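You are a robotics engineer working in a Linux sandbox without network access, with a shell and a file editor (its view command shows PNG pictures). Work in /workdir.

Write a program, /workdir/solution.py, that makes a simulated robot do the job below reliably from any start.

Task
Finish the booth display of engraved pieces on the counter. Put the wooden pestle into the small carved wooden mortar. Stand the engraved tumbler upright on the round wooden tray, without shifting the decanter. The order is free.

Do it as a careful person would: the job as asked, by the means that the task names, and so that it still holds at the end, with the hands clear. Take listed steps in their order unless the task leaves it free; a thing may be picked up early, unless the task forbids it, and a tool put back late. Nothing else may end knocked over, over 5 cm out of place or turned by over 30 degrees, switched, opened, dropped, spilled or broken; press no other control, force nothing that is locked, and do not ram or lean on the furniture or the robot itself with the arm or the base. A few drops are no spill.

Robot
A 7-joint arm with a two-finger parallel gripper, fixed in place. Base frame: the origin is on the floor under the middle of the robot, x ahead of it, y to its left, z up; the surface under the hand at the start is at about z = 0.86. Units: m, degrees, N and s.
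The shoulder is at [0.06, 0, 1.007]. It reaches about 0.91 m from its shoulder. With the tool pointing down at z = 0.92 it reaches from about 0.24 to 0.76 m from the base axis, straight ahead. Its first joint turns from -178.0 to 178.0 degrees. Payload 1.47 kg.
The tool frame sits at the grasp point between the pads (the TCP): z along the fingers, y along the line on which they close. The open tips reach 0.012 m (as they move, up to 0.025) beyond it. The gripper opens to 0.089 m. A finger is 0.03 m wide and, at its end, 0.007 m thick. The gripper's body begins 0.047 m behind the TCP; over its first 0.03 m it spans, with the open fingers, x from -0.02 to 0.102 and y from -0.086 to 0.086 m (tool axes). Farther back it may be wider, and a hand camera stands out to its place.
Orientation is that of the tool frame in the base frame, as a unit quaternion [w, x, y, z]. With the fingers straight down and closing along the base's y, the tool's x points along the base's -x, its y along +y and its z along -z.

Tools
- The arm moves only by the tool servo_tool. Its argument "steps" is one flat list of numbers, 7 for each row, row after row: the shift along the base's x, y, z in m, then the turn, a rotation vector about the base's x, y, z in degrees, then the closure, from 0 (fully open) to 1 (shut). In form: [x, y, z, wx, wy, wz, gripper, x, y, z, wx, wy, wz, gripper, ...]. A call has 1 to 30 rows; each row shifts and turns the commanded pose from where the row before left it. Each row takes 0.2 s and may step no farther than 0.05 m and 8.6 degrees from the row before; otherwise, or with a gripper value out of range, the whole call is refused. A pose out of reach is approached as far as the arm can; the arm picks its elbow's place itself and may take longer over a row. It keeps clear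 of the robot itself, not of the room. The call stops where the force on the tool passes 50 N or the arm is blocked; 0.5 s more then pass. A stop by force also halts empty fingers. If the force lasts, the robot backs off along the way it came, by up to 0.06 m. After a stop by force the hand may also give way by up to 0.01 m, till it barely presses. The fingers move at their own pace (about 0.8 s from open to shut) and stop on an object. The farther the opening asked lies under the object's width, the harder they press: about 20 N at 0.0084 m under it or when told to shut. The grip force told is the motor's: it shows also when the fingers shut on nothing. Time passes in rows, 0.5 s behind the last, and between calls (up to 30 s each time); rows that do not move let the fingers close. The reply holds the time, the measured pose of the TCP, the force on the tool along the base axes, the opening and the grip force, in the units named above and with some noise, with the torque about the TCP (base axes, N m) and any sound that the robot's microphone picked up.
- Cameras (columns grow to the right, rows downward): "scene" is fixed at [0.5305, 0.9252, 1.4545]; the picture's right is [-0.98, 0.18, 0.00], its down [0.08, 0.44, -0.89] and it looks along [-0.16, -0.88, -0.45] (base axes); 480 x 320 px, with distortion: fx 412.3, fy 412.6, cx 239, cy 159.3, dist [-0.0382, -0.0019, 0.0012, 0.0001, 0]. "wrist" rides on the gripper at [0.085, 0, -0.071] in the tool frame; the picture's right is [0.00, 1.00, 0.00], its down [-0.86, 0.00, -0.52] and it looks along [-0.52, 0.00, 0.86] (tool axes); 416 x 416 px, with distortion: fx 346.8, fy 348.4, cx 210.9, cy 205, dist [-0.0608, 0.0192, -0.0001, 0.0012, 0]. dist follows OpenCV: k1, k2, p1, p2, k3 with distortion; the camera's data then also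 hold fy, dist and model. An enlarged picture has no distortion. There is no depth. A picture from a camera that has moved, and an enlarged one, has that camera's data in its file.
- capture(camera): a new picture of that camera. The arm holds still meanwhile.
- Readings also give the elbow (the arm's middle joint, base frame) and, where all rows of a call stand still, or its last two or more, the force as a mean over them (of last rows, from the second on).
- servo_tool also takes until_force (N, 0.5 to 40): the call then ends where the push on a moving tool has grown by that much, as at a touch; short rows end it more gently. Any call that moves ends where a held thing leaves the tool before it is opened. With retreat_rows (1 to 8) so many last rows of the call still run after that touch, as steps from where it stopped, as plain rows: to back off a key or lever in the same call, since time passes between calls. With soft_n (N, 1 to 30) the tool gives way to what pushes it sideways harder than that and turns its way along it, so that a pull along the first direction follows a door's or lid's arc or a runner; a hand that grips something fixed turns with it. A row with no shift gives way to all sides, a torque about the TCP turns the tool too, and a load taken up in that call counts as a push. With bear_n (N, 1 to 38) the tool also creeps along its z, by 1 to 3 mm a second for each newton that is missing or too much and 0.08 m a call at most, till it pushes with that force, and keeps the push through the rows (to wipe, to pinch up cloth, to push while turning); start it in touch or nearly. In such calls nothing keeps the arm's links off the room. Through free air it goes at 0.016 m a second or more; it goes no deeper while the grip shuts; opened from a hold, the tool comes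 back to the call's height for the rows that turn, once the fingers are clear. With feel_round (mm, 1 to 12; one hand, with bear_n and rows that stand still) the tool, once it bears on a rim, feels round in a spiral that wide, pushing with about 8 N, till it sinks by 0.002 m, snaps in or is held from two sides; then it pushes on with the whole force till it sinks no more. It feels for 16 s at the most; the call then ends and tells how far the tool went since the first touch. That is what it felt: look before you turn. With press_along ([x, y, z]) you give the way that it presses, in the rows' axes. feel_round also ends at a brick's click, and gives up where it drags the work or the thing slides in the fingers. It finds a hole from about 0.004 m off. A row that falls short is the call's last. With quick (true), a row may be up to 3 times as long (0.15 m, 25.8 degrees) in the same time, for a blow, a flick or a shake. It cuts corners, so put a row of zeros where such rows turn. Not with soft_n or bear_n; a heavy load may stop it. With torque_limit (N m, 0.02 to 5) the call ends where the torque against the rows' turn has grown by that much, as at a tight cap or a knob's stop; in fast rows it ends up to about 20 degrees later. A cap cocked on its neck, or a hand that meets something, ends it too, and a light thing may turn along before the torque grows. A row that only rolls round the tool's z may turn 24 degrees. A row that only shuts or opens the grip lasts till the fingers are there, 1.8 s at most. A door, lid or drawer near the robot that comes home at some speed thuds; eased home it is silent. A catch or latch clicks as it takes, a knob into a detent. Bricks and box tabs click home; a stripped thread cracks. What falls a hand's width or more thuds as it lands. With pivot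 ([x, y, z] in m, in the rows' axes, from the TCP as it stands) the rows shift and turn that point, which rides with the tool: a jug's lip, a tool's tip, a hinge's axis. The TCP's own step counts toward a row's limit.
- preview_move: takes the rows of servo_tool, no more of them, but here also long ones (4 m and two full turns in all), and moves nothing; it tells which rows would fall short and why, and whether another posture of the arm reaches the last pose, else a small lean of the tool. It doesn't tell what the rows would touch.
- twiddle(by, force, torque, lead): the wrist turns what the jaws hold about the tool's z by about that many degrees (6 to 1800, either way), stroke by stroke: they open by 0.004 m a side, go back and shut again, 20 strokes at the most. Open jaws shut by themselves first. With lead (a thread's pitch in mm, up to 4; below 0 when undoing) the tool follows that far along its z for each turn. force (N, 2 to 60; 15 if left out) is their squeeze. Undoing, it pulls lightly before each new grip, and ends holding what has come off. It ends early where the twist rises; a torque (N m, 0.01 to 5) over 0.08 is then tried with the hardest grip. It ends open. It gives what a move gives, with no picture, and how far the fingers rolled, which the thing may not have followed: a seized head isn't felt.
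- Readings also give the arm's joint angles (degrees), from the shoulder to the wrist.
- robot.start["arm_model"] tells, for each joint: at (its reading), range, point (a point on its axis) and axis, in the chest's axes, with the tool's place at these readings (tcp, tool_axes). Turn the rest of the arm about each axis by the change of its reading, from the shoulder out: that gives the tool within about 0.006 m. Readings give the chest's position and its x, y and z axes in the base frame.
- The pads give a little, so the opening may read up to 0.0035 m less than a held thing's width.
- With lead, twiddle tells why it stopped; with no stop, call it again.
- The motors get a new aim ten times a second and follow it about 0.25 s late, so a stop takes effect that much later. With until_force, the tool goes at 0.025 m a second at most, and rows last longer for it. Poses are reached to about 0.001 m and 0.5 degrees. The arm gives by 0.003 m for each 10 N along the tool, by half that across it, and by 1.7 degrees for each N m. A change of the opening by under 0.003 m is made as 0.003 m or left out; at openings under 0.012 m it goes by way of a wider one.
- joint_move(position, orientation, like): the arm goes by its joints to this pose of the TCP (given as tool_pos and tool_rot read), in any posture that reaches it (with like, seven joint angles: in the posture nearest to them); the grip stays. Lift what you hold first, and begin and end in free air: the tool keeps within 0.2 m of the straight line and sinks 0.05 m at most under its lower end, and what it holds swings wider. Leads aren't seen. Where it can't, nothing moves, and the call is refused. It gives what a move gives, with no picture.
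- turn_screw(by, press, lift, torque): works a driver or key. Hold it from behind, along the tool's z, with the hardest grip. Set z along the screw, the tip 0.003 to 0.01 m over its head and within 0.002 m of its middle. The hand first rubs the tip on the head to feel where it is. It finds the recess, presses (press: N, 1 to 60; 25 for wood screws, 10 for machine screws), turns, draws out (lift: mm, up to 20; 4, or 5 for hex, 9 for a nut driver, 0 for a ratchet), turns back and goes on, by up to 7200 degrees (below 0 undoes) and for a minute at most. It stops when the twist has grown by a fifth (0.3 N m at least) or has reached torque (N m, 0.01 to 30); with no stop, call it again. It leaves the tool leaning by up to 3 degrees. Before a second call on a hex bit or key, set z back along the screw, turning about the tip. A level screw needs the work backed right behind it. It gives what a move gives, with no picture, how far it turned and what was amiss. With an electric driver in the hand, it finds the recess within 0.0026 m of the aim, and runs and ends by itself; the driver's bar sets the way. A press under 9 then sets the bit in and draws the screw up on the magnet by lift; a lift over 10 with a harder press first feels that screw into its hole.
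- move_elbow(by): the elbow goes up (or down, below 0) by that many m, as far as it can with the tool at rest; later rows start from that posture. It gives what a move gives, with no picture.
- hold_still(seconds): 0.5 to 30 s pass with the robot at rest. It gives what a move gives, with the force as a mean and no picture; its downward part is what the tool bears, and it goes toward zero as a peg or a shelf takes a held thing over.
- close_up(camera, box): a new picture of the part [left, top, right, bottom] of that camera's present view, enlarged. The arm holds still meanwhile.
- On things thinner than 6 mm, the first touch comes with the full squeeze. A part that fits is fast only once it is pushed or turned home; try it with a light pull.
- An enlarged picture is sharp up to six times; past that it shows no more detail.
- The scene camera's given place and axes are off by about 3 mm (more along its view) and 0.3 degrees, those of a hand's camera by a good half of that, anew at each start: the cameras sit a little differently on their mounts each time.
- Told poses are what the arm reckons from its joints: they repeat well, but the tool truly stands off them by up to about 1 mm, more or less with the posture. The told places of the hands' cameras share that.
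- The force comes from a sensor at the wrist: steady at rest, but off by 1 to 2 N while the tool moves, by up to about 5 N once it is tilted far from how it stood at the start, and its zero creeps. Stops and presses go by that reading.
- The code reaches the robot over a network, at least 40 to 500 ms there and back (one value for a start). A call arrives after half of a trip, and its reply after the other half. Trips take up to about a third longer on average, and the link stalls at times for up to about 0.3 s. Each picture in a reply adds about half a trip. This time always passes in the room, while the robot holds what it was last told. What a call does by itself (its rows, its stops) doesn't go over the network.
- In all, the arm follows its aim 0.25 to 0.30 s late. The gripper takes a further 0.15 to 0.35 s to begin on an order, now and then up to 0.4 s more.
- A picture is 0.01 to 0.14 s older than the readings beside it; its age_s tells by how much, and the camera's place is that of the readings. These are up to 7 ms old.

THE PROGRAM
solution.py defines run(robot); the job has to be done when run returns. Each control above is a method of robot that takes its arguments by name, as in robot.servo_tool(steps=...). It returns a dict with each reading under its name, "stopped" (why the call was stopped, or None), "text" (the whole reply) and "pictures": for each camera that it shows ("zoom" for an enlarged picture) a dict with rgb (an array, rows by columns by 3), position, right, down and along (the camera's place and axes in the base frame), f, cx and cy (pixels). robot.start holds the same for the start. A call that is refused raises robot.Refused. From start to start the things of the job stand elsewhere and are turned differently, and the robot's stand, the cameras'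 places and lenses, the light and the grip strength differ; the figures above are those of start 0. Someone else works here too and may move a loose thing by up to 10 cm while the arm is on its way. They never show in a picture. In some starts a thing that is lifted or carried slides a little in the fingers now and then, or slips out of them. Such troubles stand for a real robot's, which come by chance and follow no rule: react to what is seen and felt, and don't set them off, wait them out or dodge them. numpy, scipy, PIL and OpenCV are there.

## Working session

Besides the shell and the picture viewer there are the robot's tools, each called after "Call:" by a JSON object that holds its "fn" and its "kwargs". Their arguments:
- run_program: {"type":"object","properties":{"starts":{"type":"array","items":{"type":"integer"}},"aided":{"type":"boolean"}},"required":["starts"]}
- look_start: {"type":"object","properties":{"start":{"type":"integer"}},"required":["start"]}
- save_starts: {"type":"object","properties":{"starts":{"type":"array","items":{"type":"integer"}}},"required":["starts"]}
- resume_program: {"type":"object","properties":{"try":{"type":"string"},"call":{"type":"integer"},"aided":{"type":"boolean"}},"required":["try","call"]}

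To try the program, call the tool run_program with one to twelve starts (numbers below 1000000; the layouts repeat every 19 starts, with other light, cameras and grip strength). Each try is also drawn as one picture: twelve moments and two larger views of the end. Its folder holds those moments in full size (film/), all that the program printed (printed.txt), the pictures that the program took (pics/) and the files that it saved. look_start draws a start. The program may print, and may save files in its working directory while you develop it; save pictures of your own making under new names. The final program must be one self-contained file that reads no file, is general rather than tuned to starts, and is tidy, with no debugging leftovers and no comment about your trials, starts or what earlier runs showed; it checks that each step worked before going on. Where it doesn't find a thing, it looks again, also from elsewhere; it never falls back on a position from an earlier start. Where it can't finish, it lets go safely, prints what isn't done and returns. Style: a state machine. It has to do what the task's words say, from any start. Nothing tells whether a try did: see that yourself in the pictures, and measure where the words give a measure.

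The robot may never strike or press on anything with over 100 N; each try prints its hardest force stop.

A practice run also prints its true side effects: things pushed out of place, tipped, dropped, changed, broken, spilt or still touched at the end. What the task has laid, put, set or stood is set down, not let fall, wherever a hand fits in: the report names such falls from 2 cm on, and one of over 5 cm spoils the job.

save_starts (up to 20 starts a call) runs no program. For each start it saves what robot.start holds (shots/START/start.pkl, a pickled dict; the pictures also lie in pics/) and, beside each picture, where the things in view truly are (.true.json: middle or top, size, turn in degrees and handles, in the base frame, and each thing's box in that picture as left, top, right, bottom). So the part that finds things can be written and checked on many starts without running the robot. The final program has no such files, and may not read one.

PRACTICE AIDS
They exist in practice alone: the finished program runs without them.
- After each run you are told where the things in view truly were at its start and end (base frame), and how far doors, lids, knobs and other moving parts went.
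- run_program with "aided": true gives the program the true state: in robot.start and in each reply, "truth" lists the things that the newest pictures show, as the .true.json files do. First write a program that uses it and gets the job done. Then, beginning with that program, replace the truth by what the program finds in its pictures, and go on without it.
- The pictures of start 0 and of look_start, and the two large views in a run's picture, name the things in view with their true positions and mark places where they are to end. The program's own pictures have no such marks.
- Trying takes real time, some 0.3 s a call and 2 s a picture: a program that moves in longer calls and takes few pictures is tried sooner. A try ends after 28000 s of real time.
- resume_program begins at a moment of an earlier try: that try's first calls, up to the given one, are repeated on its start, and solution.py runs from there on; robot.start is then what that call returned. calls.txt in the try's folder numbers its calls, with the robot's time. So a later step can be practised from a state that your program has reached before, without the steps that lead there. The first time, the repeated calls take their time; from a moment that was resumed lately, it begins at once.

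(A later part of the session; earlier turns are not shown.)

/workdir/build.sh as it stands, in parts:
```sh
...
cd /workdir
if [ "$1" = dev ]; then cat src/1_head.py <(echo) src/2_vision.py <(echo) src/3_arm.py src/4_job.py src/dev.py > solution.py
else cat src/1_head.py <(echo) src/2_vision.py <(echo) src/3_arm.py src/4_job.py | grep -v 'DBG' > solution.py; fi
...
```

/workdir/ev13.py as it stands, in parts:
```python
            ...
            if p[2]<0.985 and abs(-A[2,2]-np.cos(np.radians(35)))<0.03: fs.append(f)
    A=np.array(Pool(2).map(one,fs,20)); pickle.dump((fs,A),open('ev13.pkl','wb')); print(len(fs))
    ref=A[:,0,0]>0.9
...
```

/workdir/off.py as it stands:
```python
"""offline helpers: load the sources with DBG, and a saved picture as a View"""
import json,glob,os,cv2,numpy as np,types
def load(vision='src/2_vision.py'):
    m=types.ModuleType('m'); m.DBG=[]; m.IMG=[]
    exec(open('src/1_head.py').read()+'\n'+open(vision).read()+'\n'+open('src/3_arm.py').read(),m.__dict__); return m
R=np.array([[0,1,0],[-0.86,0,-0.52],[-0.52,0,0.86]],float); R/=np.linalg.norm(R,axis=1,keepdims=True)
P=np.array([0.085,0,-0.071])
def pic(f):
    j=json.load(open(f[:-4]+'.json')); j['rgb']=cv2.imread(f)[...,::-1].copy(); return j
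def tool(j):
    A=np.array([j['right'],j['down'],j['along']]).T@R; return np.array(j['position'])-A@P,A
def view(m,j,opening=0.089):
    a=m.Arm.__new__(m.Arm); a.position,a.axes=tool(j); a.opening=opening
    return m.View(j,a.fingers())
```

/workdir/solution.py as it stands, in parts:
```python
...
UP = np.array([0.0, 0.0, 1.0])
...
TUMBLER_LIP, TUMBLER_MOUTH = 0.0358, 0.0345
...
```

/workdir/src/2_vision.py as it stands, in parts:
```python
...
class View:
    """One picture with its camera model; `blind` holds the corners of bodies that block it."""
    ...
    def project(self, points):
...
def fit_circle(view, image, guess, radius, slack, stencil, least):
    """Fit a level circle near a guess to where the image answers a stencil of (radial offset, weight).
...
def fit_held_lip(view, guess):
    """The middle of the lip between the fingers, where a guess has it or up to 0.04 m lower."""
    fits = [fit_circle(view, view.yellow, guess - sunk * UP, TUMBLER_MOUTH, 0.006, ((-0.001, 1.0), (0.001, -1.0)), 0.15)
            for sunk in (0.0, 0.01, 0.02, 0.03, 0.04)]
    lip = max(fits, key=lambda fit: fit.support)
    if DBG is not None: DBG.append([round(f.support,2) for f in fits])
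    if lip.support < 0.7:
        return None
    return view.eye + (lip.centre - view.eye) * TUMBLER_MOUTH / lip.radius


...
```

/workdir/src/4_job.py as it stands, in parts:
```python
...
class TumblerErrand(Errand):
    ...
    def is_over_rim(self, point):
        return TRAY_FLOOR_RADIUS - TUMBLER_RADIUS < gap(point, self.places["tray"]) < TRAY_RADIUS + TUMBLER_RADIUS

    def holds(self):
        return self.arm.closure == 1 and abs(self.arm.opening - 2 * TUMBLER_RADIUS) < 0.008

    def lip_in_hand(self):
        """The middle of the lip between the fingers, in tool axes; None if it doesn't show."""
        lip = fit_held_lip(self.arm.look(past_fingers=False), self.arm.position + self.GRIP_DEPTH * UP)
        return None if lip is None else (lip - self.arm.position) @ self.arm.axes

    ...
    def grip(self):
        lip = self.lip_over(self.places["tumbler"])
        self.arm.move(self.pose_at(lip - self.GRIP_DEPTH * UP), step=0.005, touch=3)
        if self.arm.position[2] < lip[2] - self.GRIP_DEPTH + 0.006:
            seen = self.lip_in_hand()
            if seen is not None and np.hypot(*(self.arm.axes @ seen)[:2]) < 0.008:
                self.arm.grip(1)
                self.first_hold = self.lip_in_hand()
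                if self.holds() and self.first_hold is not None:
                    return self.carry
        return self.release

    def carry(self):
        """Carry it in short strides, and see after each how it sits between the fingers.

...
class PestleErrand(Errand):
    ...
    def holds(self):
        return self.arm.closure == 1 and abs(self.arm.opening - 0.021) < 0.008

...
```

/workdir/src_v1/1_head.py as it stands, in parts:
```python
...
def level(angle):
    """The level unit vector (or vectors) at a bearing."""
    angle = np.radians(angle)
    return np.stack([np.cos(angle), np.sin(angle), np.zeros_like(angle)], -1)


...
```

```bash
cd /workdir && python3 - <<'EOF'
import pickle
from off import *
m=load(); fs,A=pickle.load(open('ev13.pkl','rb')); ims=[]
idx=[i for i in np.argsort(A[:,0,0]) if A[i,0,0]<0.8 or A[i,1,0]<0.89]
k=0
for i in idx:
    if 'start264' in fs[i]:
        k+=1
        if k not in(1,3,12,14,16,18): continue
    j=pic(fs[i]); p,_=tool(j); v=m.View(j); im=j['rgb'][...,::-1].copy()
    for q in v.project(p+A[i,1,1:]/1000+0.0345*m.level(np.arange(0,360,10.))): cv2.circle(im,tuple(int(x) for x in q.round()),2,(0,255,0),-1)
    im=cv2.resize(im[150:],None,fx=.72,fy=.72,interpolation=cv2.INTER_AREA)
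    cv2.putText(im,'%s y%.2f s%.2f z%.0f'%(fs[i].split('start')[1].replace('/pics','')[:-10],A[i,0,0],A[i,1,0],A[i,1,3]),(3,14),0,0.45,(255,255,255),2); ims.append(im)
ims=ims[:16]
while len(ims)%4: ims.append(ims[0]*0)
cv2.imwrite('v/a.png',np.vstack([np.hstack(ims[i:i+4]) for i in range(0,len(ims),4)]))
EOF
```

```text
(no output)
```

View /workdir/v/a.png

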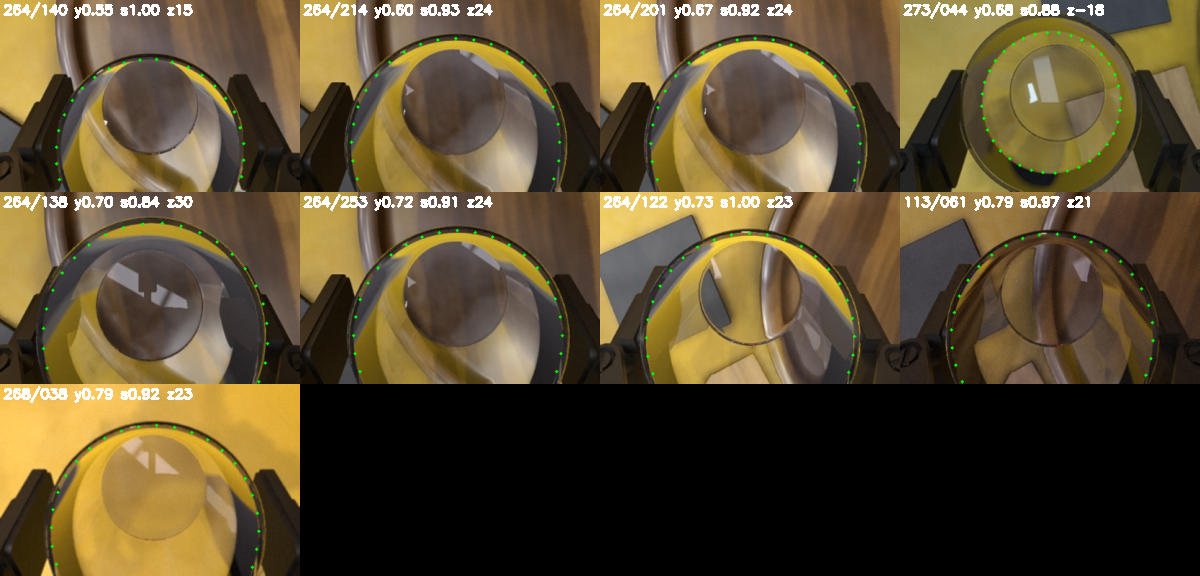

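```bash
cd /workdir && python3 - <<'EOF'
def sub(f,a,b,n=1):
    s=open(f).read(); assert s.count(a)==n,(a,s.count(a)); open(f,'w').write(s.replace(a,b))
V,J='src/2_vision.py','src/4_job.py'
sub(V,'''    fits = [fit_circle(view, view.yellow, guess - sunk * UP, TUMBLER_MOUTH, 0.006, ((-0.001, 1.0), (0.001, -1.0)), 0.15)
''','''    stencil = ((-0.001, 1.0), (0.001, -1.0))
    fits = [fit_circle(view, view.shade, guess - sunk * UP, TUMBLER_MOUTH, 0.006, stencil, 0.15)
''')
sub(J,'''            hold = self.lip_in_hand()
            if hold is None or not self.holds():
                break
            slide = self.arm.axes @ (hold - self.first_hold)
            if np.linalg.norm(slide) > self.MOST_SLIDE and not self.is_over_rim(self.arm.position):
                break
''','''            hold = self.lip_in_hand()
            if hold is not None:
                slide = self.arm.axes @ (hold - self.first_hold)
            is_firm = hold is not None and np.linalg.norm(slide) < self.MOST_SLIDE
            if not self.holds() or not (is_firm or self.is_over_rim(self.arm.position)):
                break
''')
EOF
cat src/hook_rim.py; grep -h "^RANGES" runs/01[0-2]_start*/solution.py | sort | uniq -c
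```

```text
_run2 = run
def run(robot):
    h = int(abs(robot.start['tool_pos'][0] * 1e4 + robot.start['joint angles'][0] * 10))
    u = (h * 0.6180339) % 1; LO, HI = RANGES[h % len(RANGES)]; target = LO + (HI - LO) * u; done = []
    move = Arm.move; init = TumblerErrand.__init__; me = []
    def init2(self, *a): init(self, *a); me.append(self)
    TumblerErrand.__init__ = init2
    def move2(self, goal, **k):
        tray = me[0].places.get('tray')
        if not done and self.closure == 1 and tray is not None and gap(goal.position, tray) < target < gap(self.position, tray):
            done.append(1); a, b = gap(self.position, tray), gap(goal.position, tray); f = (a - target) / (a - b)
            move(self, Pose(self.position + f * (goal.position - self.position), self.yaw + f * (goal.yaw - self.yaw), goal.tilt), **k)
            self.closure = 0.155
            move(self, Pose(self.position + 0.02 * normed(goal.position - self.position), self.yaw, goal.tilt), step=0.003)
            r = robot.capture(camera='wrist'); t = [t for t in r['truth'] if t['name'] == 'engraved tumbler']
            self.grip(1)
            r = robot.capture(camera='wrist'); u = [t for t in r['truth'] if t['name'] == 'engraved tumbler']
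            print('slip at %.3f' % target, [(round(gap(x['centre'], tray), 3), x['centre'][2], x['tilt']) for x in t + u], self.opening)
            return False
        return move(self, goal, **k)
    Arm.move = move2
    PestleErrand.begin = lambda self: None
    _run2(robot)
```

```bash
cd /workdir && cat build.sh && ./build.sh && grep -n "DBG\|IMG" solution.py; awk 'length>120' solution.py | wc -l; wc -l solution.py; python3 -c "import ast;ast.parse(open('solution.py').read())"; diff final_v2.py solution.py
```

```text
#!/bin/bash
# ./build.sh [dev]
cd /workdir
if [ "$1" = dev ]; then cat src/1_head.py <(echo) src/2_vision.py <(echo) src/3_arm.py src/4_job.py src/dev.py > solution.py
else cat src/1_head.py <(echo) src/2_vision.py <(echo) src/3_arm.py src/4_job.py | grep -v 'DBG' > solution.py; fi
python3 -m py_compile solution.py
0
1036 solution.py
219c219,220
<     fits = [fit_circle(view, view.yellow, guess - sunk * UP, TUMBLER_MOUTH, 0.006, ((-0.001, 1.0), (0.001, -1.0)), 0.15)
---
>     stencil = ((-0.001, 1.0), (0.001, -1.0))
>     fits = [fit_circle(view, view.shade, guess - sunk * UP, TUMBLER_MOUTH, 0.006, stencil, 0.15)
789,792c790,793
<             if hold is None or not self.holds():
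<                 break
<             slide = self.arm.axes @ (hold - self.first_hold)
<             if np.linalg.norm(slide) > self.MOST_SLIDE and not self.is_over_rim(self.arm.position):
---
>             if hold is not None:
>                 slide = self.arm.axes @ (hold - self.first_hold)
>             is_firm = hold is not None and np.linalg.norm(slide) < self.MOST_SLIDE
>             if not self.holds() or not (is_firm or self.is_over_rim(self.arm.position)):
```

```bash
cd /workdir && sed -n 1,520p solution.py
```

```text
"""Finish the booth display: the tumbler onto the tray, the pestle into the mortar.

Everything is found with the wrist camera, by fitting the things' shapes to its pictures.
A state machine orders the steps; each state checks its result and names the next one.
Units: m, degrees, N. The tool's attitude is a yaw (the way the camera stands out) and a
tilt (0 with the fingers down, 90 with the fingers level and the camera on top).
"""
from collections import Counter, namedtuple

import cv2
import numpy as np
from scipy.spatial.transform import Rotation

UP = np.array([0.0, 0.0, 1.0])
SHOULDER = np.array([0.06, 0.0, 0.0])
COUNTER_Z = 0.86
FULL_OPENING = 0.089
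PICKING_REACH = 0.66

TUMBLER_RADIUS, TUMBLER_HEIGHT = 0.037, 0.098
TUMBLER_LIP, TUMBLER_MOUTH = 0.0358, 0.0345
TRAY_RADIUS, TRAY_FLOOR_RADIUS = 0.164, 0.132
TRAY_FLOOR_Z, TRAY_RIM_Z = COUNTER_Z + 0.012, COUNTER_Z + 0.022
MORTAR_RADIUS, MORTAR_MOUTH = 0.039, 0.0315
MORTAR_FLOOR_Z, MORTAR_RIM_Z = COUNTER_Z + 0.031, COUNTER_Z + 0.104
PESTLE_RADIUS, PESTLE_HALF = 0.012, 0.061
# The pestle's radius along its shaft, from the handle to the head.
PESTLE_SHAFT = np.array([(-0.050, 0.0117), (-0.040, 0.0116), (-0.030, 0.0109), (-0.020, 0.0102),
                         (-0.010, 0.0099), (0.000, 0.0097), (0.010, 0.0101), (0.020, 0.0107),
                         (0.030, 0.0113), (0.038, 0.0118), (0.046, 0.0120)])
# Its two ends as rounded discs: place along the axis, radius of the flat, radius of the rounding.
PESTLE_ENDS = ((-0.0562, 0.0066, 0.0048), (0.0515, 0.0025, 0.0095))

Pose = namedtuple("Pose", "position yaw tilt")
Pestle = namedtuple("Pestle", "centre head")
Circle = namedtuple("Circle", "centre radius support")


# ---------------------------------------------------------------- geometry

def wrap(angle):
    return (angle + 180.0) % 360.0 - 180.0


def level(angle):
    """The level unit vector (or vectors) at a bearing."""
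    angle = np.radians(angle)
    return np.stack([np.cos(angle), np.sin(angle), np.zeros_like(angle)], -1)


def bearing(vector):
    return float(np.degrees(np.arctan2(vector[1], vector[0])))


def azimuth(point):
    return bearing(point - SHOULDER)


def gap(a, b):
    """The level distance between two points."""
    return float(np.hypot(a[0] - b[0], a[1] - b[1]))


def at_height(point, z):
    return np.array([point[0], point[1], z])


def around_shoulder(distance, angle, z):
    return at_height(SHOULDER + distance * level(angle), z)


def normed(vectors):
    return vectors / np.maximum(np.linalg.norm(vectors, axis=-1, keepdims=True), 1e-9)


def gap_to_segment(points, a, b):
    along, offset = (b - a)[:2], (points - a)[..., :2]
    share = np.clip(offset @ along / max(along @ along, 1e-9), 0, 1)
    return np.linalg.norm(offset - share[..., None] * along, axis=-1)


def attitude(yaw, tilt):
    """The tool's axes, as columns."""
    cos, sin = np.cos(np.radians(tilt)), np.sin(np.radians(tilt))
    x, z = cos * level(yaw) + sin * UP, sin * level(yaw) - cos * UP
    return np.column_stack([x, np.cross(z, x), z])



# ---------------------------------------------------------------- pictures

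class View:
    """One picture with its camera model; `blind` holds the corners of bodies that block it."""

    def __init__(self, picture, blind=()):
        self.rgb = cv2.GaussianBlur(np.asarray(picture["rgb"], np.float32), (0, 0), 0.6)
        self.eye = np.asarray(picture["position"], float)
        self.axes = np.array([picture["right"], picture["down"], picture["along"]], float)
        self.focal = np.array([picture["f"], picture.get("fy", picture["f"])], float)
        self.middle = np.array([picture["cx"], picture["cy"]], float)
        self.dist = np.asarray(picture.get("dist", np.zeros(5)), float)
        self.clear = np.ones(self.rgb.shape[:2], np.uint8)
        for corners in blind:
            hull = cv2.convexHull(np.round(self.project(corners)).astype(np.int32))
            cv2.fillConvexPoly(self.clear, hull, 0)
        red, green, blue = np.moveaxis(self.rgb, -1, 0)
        # Brightness and colours are told relative to the counter's own.
        counter = (green - blue > 0.33 * red) & (green > 0.65 * red) & (red > 0.6 * np.percentile(red, 95))
        if counter.mean() < 0.02:
            counter = red >= np.percentile(red, 95)
        self.bright = (red + green + 10) / np.median((red + green + 10)[counter])
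        self.shade = np.log(self.bright)
        self.yellow = (green - blue) / max(float(np.median((green - blue)[counter])), 30.0)
        unclipped = counter & (red <= max(245, np.percentile(red[counter], 10)))
        hue = (green + 1) / (red + 1)
        hue /= np.median(hue[unclipped])
        self.wood = ((self.yellow < 0.5) & (self.bright < 0.85) & (hue > 0.68) & (hue < 1.09)
                     & (blue < 0.95 * green)).astype(np.float32)

    def project(self, points):
        local = (points - self.eye) @ self.axes.T
        depth = np.maximum(local[..., 2], 1e-3)
        x, y = (np.clip(local[..., i] / depth, -1.5, 1.5) for i in (0, 1))
        k1, k2, p1, p2, k3 = self.dist
        r2 = x * x + y * y
        gain = 1 + r2 * (k1 + r2 * (k2 + r2 * k3))
        u = x * gain + 2 * p1 * x * y + p2 * (r2 + 2 * x * x)
        v = y * gain + 2 * p2 * x * y + p1 * (r2 + 2 * y * y)
        return np.stack([u, v], -1) * self.focal + self.middle

    def sample(self, image, points):
        """An image's values at a 2-D array of points in space, and which of these are in sight."""
        pixels = self.project(points).astype(np.float32)
        values = cv2.remap(image, pixels, None, cv2.INTER_LINEAR, borderMode=cv2.BORDER_REPLICATE)
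        return values, cv2.remap(self.clear, pixels, None, cv2.INTER_NEAREST) > 0

    def aim(self, z):
        """Where the middle of the picture lies at a height."""
        return self.eye + self.axes[2] * (z - self.eye[2]) / min(self.axes[2, 2], -0.3)


class TopView:
    """A picture redrawn as a square map of a level plane; rows run along x, columns along y."""

    def __init__(self, view, middle, half, cell):
        steps = np.arange(-half, half + cell / 2, cell)
        x, y = np.meshgrid(steps, steps, indexing="ij")
        self.view, self.cell = view, cell
        self.points = middle + np.stack([x, y, np.zeros_like(x)], -1)
        self.seen = self.draw(view.shade, with_sight=True)[1].astype(np.float32)

    def draw(self, image, with_sight=False):
        drawn = self.view.sample(image, self.points)
        return drawn if with_sight else drawn[0]

    def ring(self, image, radius, count=32):
        """For each cell, the map's values on a circle round it."""
        shifts = level(np.arange(count) * 360.0 / count) * radius / self.cell
        return np.stack([cv2.warpAffine(image, np.array([[1, 0, -dy], [0, 1, -dx]]), image.shape[::-1])
                         for dx, dy, _ in shifts])

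    def ring_score(self, contrast, radius, share):
        """For each cell, the contrast that this share of the circle round it shows at least."""
        contrast = np.where(self.ring(self.seen, radius, len(contrast)) > 0.99, contrast, 0)
        rank = int((1 - share) * len(contrast))
        return np.partition(contrast, rank, axis=0)[rank]

    def disc_mean(self, image, radius):
        size = 2 * int(radius / self.cell) + 1
        disc = cv2.getStructuringElement(cv2.MORPH_ELLIPSE, (size, size)).astype(np.float32)
        return cv2.filter2D(image * self.seen, -1, disc / disc.sum(), borderType=cv2.BORDER_CONSTANT)

    def best(self, score):
        cell = np.unravel_index(np.argmax(score), score.shape)
        return self.points[cell], float(score[cell])


def fit_circle(view, image, guess, radius, slack, stencil, least):
    """Fit a level circle near a guess to where the image answers a stencil of (radial offset, weight).

    Its support is the share of the part in sight that answers by `least` or more.
    """
    rays, step = level(np.arange(0, 360, 4.0)), slack / 24
    radii = radius + np.arange(-48, 49) * step
    answer, seen = 0, True
    for offset, weight in stencil:
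        values, sight = view.sample(image, guess + rays[:, None] * (radii + offset)[:, None])
        answer, seen = answer + weight * values, seen & sight
    answer = np.where(seen, answer, 0)
    shifts = np.arange(-24, 25, 2)
    trials = np.stack(np.meshgrid(shifts, shifts, np.arange(-12, 13, 2)), -1).reshape(-1, 3)
    terms, rows = rays + UP, np.arange(len(rays))
    columns = np.clip(np.round(48 + trials @ terms.T).astype(int), 0, 96)
    fit = trials[np.argmax(np.sqrt(np.maximum(answer, 0))[rows, columns].sum(1))].astype(float)
    for _ in range(2):
        window = np.clip(np.round(48 + terms @ fit).astype(int)[:, None] + np.arange(-3, 4), 0, 96)
        peaks = window[rows, np.argmax(answer[rows[:, None], window], 1)]
        good = answer[rows, peaks] > least
        if good.sum() < 20:
            return Circle(guess, radius, 0.0)
        fit = np.linalg.lstsq(terms[good], peaks[good] - 48.0, rcond=None)[0]
    centre = guess + at_height(fit, 0) * step
    found = guess + rays[good] * radii[peaks[good], None]
    return Circle(centre, float(np.linalg.norm(found - centre, axis=1).mean()),
                  good.sum() / max(seen[rows, peaks].sum(), 40))


def fit_lip(view, guess, slack=0.008):
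    """The middle of the tumbler's lip, a thin dark circle near a guess; its size gives the height."""
    stencil = ((-0.0022, 0.5), (0.0, -1.0), (0.0022, 0.5))
    lip = fit_circle(view, view.shade, guess, TUMBLER_LIP, slack, stencil, 0.06)
    if lip.support < 0.65:
        return None
    return view.eye + (lip.centre - view.eye) * TUMBLER_LIP / lip.radius


def fit_held_lip(view, guess):
    """The middle of the lip between the fingers, where a guess has it or up to 0.04 m lower."""
    stencil = ((-0.001, 1.0), (0.001, -1.0))
    fits = [fit_circle(view, view.shade, guess - sunk * UP, TUMBLER_MOUTH, 0.006, stencil, 0.15)
            for sunk in (0.0, 0.01, 0.02, 0.03, 0.04)]
    lip = max(fits, key=lambda fit: fit.support)
    if lip.support < 0.7:
        return None
    return view.eye + (lip.centre - view.eye) * TUMBLER_MOUTH / lip.radius


def find_tumbler(view, near=SHOULDER, within=PICKING_REACH):
    """The middle of the lip of a clear tumbler that stands within some distance of a place."""
    z = COUNTER_Z + TUMBLER_HEIGHT
    top = TopView(view, view.aim(z), min(0.33, 0.9 * (view.eye[2] - z)), 0.0015)
    shade = top.draw(view.shade)
    lines = cv2.dilate(cv2.morphologyEx(shade, cv2.MORPH_BLACKHAT, np.ones((5, 5), np.uint8)),
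                       np.ones((2, 2), np.uint8))
    plain = np.median(top.ring(lines, TUMBLER_LIP + 0.009, 16), 0)
    score = top.ring_score(top.ring(lines, TUMBLER_LIP), TUMBLER_LIP, 0.7) - plain
    see_through = top.disc_mean(top.draw(view.bright), 0.026) > 0.55
    close = np.linalg.norm((top.points - near)[..., :2], axis=-1) < within
    guess, score = top.best(score * see_through * close)
    return fit_lip(view, guess) if score > 0.1 else None


def stands_on_counter(view, point, radius):
    """Whether the counter shows round a good part of the foot of a thing at this place."""
    rings = level(np.arange(0, 360, 5.0))[:, None] * (radius + np.array([[0.015], [0.03]]))
    yellow, seen = view.sample(view.yellow, at_height(point, COUNTER_Z) + rings)
    return ((yellow > 0.6) & seen).mean() > 0.2


def fit_mortar(view, guess):
    """The middle of the mortar's mouth near a guess: a dark disc in a lighter rim."""
    mouth = fit_circle(view, view.shade, guess, MORTAR_MOUTH, 0.008, ((-0.0025, -1.0), (0.0025, 1.0)), 0.1)
    if mouth.support < 0.85 or abs(mouth.radius - MORTAR_MOUTH) > 0.003:
        return None
    return mouth.centre if stands_on_counter(view, mouth.centre, MORTAR_RADIUS) else None


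def find_mortar(view):
    top = TopView(view, view.aim(MORTAR_RIM_Z), min(0.33, view.eye[2] - MORTAR_RIM_Z), 0.002)
    shade = top.draw(view.shade)
    rim = MORTAR_MOUTH + 0.0035
    score = top.ring_score(top.ring(shade, rim) - top.ring(shade, MORTAR_MOUTH - 0.004), rim, 0.7)
    wooden = top.ring(top.draw(view.wood), rim, 16).mean(0) > 0.5
    hollow = top.disc_mean(top.draw(view.bright), 0.027) < 0.45
    guess, score = top.best(score * wooden * hollow)
    return fit_mortar(view, guess) if score > 0.36 else None


def mortar_is_filled(view, mouth):
    """Whether light wood shows in the mortar's dark mouth."""
    rays = level(np.arange(0, 360, 5.0))[:, None]
    rim = np.median(view.sample(view.bright, mouth + rays * (MORTAR_MOUTH + 0.0035))[0])
    radii = (MORTAR_MOUTH - 0.004) * np.sqrt(np.linspace(0.02, 1, 20))
    inside = view.sample(view.bright, mouth + rays * radii[:, None])[0]
    return np.quantile(inside, 0.9) > 0.75 * rim


def find_tray(view):
    """The middle of the tray's floor: a wide wooden disc with the counter round it."""
    z = (COUNTER_Z + TRAY_RIM_Z) / 2
    top = TopView(view, view.aim(z), 0.48, 0.004)
    yellow = top.draw(view.yellow)
    contrast = top.ring(yellow, TRAY_RADIUS + 0.012) - top.ring(yellow, TRAY_RADIUS - 0.008)
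    wooden = top.disc_mean(top.draw(view.wood), TRAY_RADIUS) > 0.55
    guess, score = top.best(top.ring_score(contrast, TRAY_RADIUS + 0.012, 0.5) * wooden)
    if score < 0.2:
        return None
    edge = fit_circle(view, view.yellow, guess, TRAY_RADIUS, 0.02, ((-0.004, -1.0), (0.004, 1.0)), 0.12)
    if edge.support < 0.5 or abs(edge.radius - TRAY_RADIUS) > 0.011:
        return None
    return at_height(edge.centre, TRAY_FLOOR_Z)


def find_free_spot(view, tray):
    """The place on the tray, near its middle, with room for the tumbler and the hand behind it.

    Bare wood has edges only along its grain; edges across the grain belong to what stands on it.
    """
    top = TopView(view, tray, TRAY_FLOOR_RADIUS, 0.0015)
    from_middle = np.linalg.norm(top.points - tray, axis=-1)
    floor = from_middle < TRAY_FLOOR_RADIUS - 0.006
    slopes = np.stack(np.gradient(cv2.GaussianBlur(top.draw(view.shade), (0, 0), 1.0)), -1)
    ways = level(np.arange(0, 180, 2.0))[:, :2]
    grain = ways[np.argmin(np.abs(slopes[floor] @ ways.T).mean(0))]
    across = cv2.GaussianBlur(np.abs(slopes @ grain), (0, 0), 2.0)
    limit = max(0.025, 3.5 * np.median(across[floor]))
    taken = top.points[floor & ((across > limit) | (top.seen == 0))][::3]
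    if len(taken) < 20:
        return None
    outward, best, spot = level(azimuth(tray)), 0.0, None
    for point in top.points[::3, ::3][from_middle[::3, ::3] < 0.065]:
        room = gap_to_segment(taken, point, point - 0.2 * outward).min() - TUMBLER_RADIUS
        merit = min(room, 0.055) - 0.3 * gap(point, tray)
        if room > 0.03 and merit > best:
            best, spot = merit, point
    return spot


def pestle_outline(eye, centres, heads):
    """Points on the outline of pestles seen from `eye`, with outward normals.

    For each pestle: 11 points round the handle's end, 11 round the head, then both flanks.
    """
    centres, heads = centres[:, None], heads[:, None]
    side = normed(np.cross(heads, centres - eye))
    turn = np.radians(np.linspace(10, 170, 11))[:, None]
    points, normals = [], []
    for place, flat, rounding in PESTLE_ENDS:
        end = centres + place * heads
        onward = np.sign(place) * normed(np.cross(end - eye, side))
        normal = np.cos(turn) * side + np.sin(turn) * onward
        radial = normed(normal - (normal * heads).sum(-1, keepdims=True) * heads)
        points.append(end + flat * radial + rounding * normal)
        normals.append(normal)
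    for normal in (side, -side):
        points.append(centres + PESTLE_SHAFT[:, :1] * heads + PESTLE_SHAFT[:, 1:] * normal)
        normals.append(np.repeat(normal, len(PESTLE_SHAFT), 1))
    return np.concatenate(points, 1), np.concatenate(normals, 1)


def across_outline(view, image, centres, heads, pixels):
    """An image's values just outside and just inside those outlines, and which are in sight."""
    points, normals = pestle_outline(view.eye, centres, heads)
    reach = normals * np.linalg.norm(points - view.eye, axis=-1, keepdims=True) * pixels / view.focal[0]
    outside, seen = view.sample(image, points + reach)
    return outside, view.sample(image, points - reach)[0], seen


def colour_contrast(a, b):
    return np.linalg.norm(np.log((a + 8) / (b + 8)), axis=-1)


def offsets(*spans):
    """All combinations of values from -span to span, for spans given as (span, count)."""
    axes = [np.linspace(-span, span, count) for span, count in spans]
    return np.stack(np.meshgrid(*axes), -1).reshape(-1, len(axes))


def fit_pestle(view, image, guess):
    """Fit the outline of a lying pestle to an image, near a guess; gives the pestle and the outline's contrast."""
    centre, yaw = at_height(guess.centre, COUNTER_Z + PESTLE_RADIUS), bearing(guess.head)
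    ray = normed(centre - view.eye)
    for span, turn, pixels in ((0.008, 8.0, 3.0), (0.003, 3.0, 2.0), (0.001, 1.0, 1.2)):
        trials = offsets((span, 9), (span, 9), (turn, 9), (min(span, 0.003), 3))
        centres, yaws = centre + trials[:, :3] * (1, 1, 0) + trials[:, 3:] * ray, yaw + trials[:, 2]
        outside, inside, seen = across_outline(view, image, centres, level(yaws), pixels)
        scores = (np.linalg.norm(np.atleast_3d(outside - inside), axis=-1) * seen).mean(1)
        best = np.argmax(scores)
        centre, yaw = centres[best], yaws[best]
    return Pestle(centre, level(yaw)), float(scores[best])


def handle_marks(view, pestle):
    """How strongly the light engraving shows where this pestle should have its handle."""
    along, aside = np.arange(-0.053, -0.028, 0.0005), np.linspace(-0.009, 0.009, 19)
    points = (pestle.centre + along[None, :, None] * pestle.head
              + aside[:, None, None] * np.cross(UP, pestle.head)
              + np.sqrt(PESTLE_RADIUS ** 2 - aside ** 2)[:, None, None] * UP)
    shade = cv2.blur(view.sample(view.shade, points)[0], (3, 3))
    return float((shade[:, 12:-12] - np.maximum(shade[:, :-24], shade[:, 24:])).max())


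def is_outlined(view, pestle, pixels):
    """Whether nearly all of this pestle's outline shows in the picture, to within so many pixels."""
    outside, inside, seen = across_outline(view, view.rgb, pestle.centre[None], pestle.head[None], pixels)
    return np.quantile(colour_contrast(outside, inside) * seen, 0.15) > 0.28


def find_pestle(view):
    """A pestle that lies on the counter: a wooden bar of its size, the head at the plain, round end."""
    z = COUNTER_Z + PESTLE_RADIUS
    top = TopView(view, view.aim(z), min(0.4, 1.2 * (view.eye[2] - z)), 0.003)
    wood, dark = top.draw(view.wood) * top.seen, top.draw(view.bright) < 0.28
    bulky = cv2.morphologyEx(np.maximum(wood, dark), cv2.MORPH_OPEN,
                             cv2.getStructuringElement(cv2.MORPH_ELLIPSE, (15, 15)))
    slim = wood * (1 - bulky) * ~dark
    steps = np.arange(-28, 29) * top.cell
    grid = np.stack([*np.meshgrid(steps, steps, indexing="ij"), np.zeros((57, 57))], -1)
    found = []
    for yaw in range(0, 180, 6):
        along, aside = np.abs(grid @ level(yaw)), np.abs(grid @ level(yaw + 90))
        body = (along < PESTLE_HALF - 0.004) & (aside < 0.008)
        flanks = (along < PESTLE_HALF) & (np.abs(aside - 0.021) < 0.005)
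        ends = (np.abs(along - PESTLE_HALF - 0.014) < 0.006) & (aside < 0.008)
        terms = ((slim, body / body.sum() - 0.6 * ends / ends.sum()), (wood, -1.0 * flanks / flanks.sum()))
        centre, score = top.best(sum(cv2.filter2D(image, -1, kernel, borderType=cv2.BORDER_CONSTANT)
                                     for image, kernel in terms))
        found.append((score, yaw, centre))
    score, yaw, centre = max(found, key=lambda entry: entry[0])
    if score < 0.75:
        return None
    # Yellowness sets it off from the counter whatever the shadows; on anything else all colours are needed.
    for image in (view.yellow, view.rgb):
        fits = [fit_pestle(view, image, Pestle(centre, level(way))) for way in (yaw, yaw + 180)]
        pestle = max(fits, key=lambda fit: 3 * np.log(fit[1] + 1e-3) + handle_marks(view, fit[0]))[0]
        if is_outlined(view, pestle, 1.5):
            return pestle
    return None


def refit_pestle(view, known):
    """The lying pestle, if it is still about where it was known to be."""
    for image in (view.yellow, view.rgb):
        pestle = fit_pestle(view, image, known)[0]
        if is_outlined(view, pestle, 4.0):
            return pestle
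    return None


def fit_held_pestle(view, position, axes, known):
    """The pestle between the pads, in tool axes, from the outlines of its two ends; None if unclear.

    `known` is how it lay there last; it is taken to have slid or turned no more than the picture demands.
    """
    grip = known.centre - (known.centre @ known.head) * known.head
    slant, beneath = np.arctan2(known.head[2], -known.head[0]), known.head[::-1] * (1, 0, -1)

    def best_of(changes, pixels):
        """Changes are rows of: slide along the axis, slide across it, turn (degrees), shift sideways."""
        angles = slant + np.radians(changes[:, 2])
        heads = np.stack([-np.cos(angles), np.zeros_like(angles), np.sin(angles)], -1)
        centres = (grip + changes[:, 1:2] * beneath + changes[:, 3:] * (0, 1, 0)
                   + (known.centre @ known.head + changes[:, :1]) * heads)
        outside, inside, _ = across_outline(view, view.rgb, position + centres @ axes.T, heads @ axes.T, pixels)
        contrast = np.minimum(colour_contrast(outside, inside), 0.6)
        scores = np.sqrt(contrast[:, 1:10].mean(1) * contrast[:, 11:22].mean(1))
        scores *= 1 - np.abs(changes) @ (3.0, 10.0, 0.003, 0.0)
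        best = np.argmax(scores)
        return changes[best], Pestle(centres[best], heads[best]), float(scores[best])

    def refine(change):
        change = best_of(change + offsets((0.006, 9), (0.002, 5), (3.0, 9), (0.003, 7)), 3.0)[0]
        return best_of(change + offsets((0.002, 5), (0.001, 5), (1.0, 7), (0.0006, 5)), 2.0)

    near = refine(np.zeros(4))
    wide = (0.008, 0.004, 15.0, near[0][3]) + offsets((0.02, 15), (0.01, 9), (30.0, 41), (0.0, 1))
    _, pestle, score = max(near, refine(best_of(wide, 5.0)[0]), key=lambda fit: fit[2])
    return pestle if score > 0.2 else None


# ---------------------------------------------------------------- the arm

class Stuck(Exception):
    """A step can't be done."""


def sweep(start, goal, step, turn):
    """The poses of a swing round the shoulder from one pose to another, in even steps."""
    def polar(pose):
        return np.array([gap(pose.position, SHOULDER), azimuth(pose.position), pose.position[2], pose.yaw, pose.tilt])

    first, last = polar(start), polar(goal)
    out, swing, rise, spin, nod = last - first
    length = np.linalg.norm([out, np.radians(swing) * max(first[0], last[0]), rise])
    count = int(np.ceil(max(length / step, np.hypot(spin, nod) / turn, 1)))
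    return [Pose(around_shoulder(*place[:3]), *place[3:]) for place in np.linspace(first, last, count + 1)[1:]]


class Arm:
    """The robot's arm, hand and wrist camera. Its yaw counts on past a half turn, as the wrist does."""

    CLEAR_Z, SWING_Z, SWING_REACH = COUNTER_Z + 0.18, COUNTER_Z + 0.28, 0.55

    def __init__(self, robot):
        self.robot, self.closure, self.yaw = robot, 0.0, 0.0
        self.note(robot.start)

    def note(self, reply):
        """Take over a reply's readings; tells whether the call ran to its end."""
        self.position = np.array(reply["tool_pos"], float)
        self.axes = Rotation.from_quat(np.roll(reply["tool_rot"], -1)).as_matrix()
        self.yaw += wrap(bearing(self.axes[:, 1]) + 90 - self.yaw)
        self.tilt = float(np.degrees(np.arctan2(self.axes[:, 2] @ level(self.yaw), -self.axes[2, 2])))
        self.opening = reply["gripper_width"]
        return not reply["stopped"]

    @property
    def pose(self):
        return Pose(self.position, self.yaw, self.tilt)

    def rows(self, poses):
        steps, position, axes = [], self.position, self.axes
        for pose in poses:
            turned = attitude(pose.yaw, pose.tilt)
            spin = Rotation.from_matrix(turned @ axes.T).as_rotvec(degrees=True)
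            steps += [*(pose.position - position), *spin, self.closure]
            position, axes = pose.position, turned
        return [float(value) for value in steps]

    def can_reach(self, *goals):
        """Whether the arm can swing through these poses, one after the other."""
        poses = [self.pose]
        for goal in goals:
            poses += sweep(poses[-1], goal, 0.15, 25.0)
        return not self.robot.preview_move(steps=self.rows(poses[1:])).get("would fall short")

    def move(self, goal, step=0.04, turn=7.0, touch=None):
        """Swing to a pose, ending early at a push of `touch` newtons; tells whether it got there."""
        poses = sweep(self.pose, goal, step, turn)
        guard = {} if touch is None else {"until_force": touch}
```

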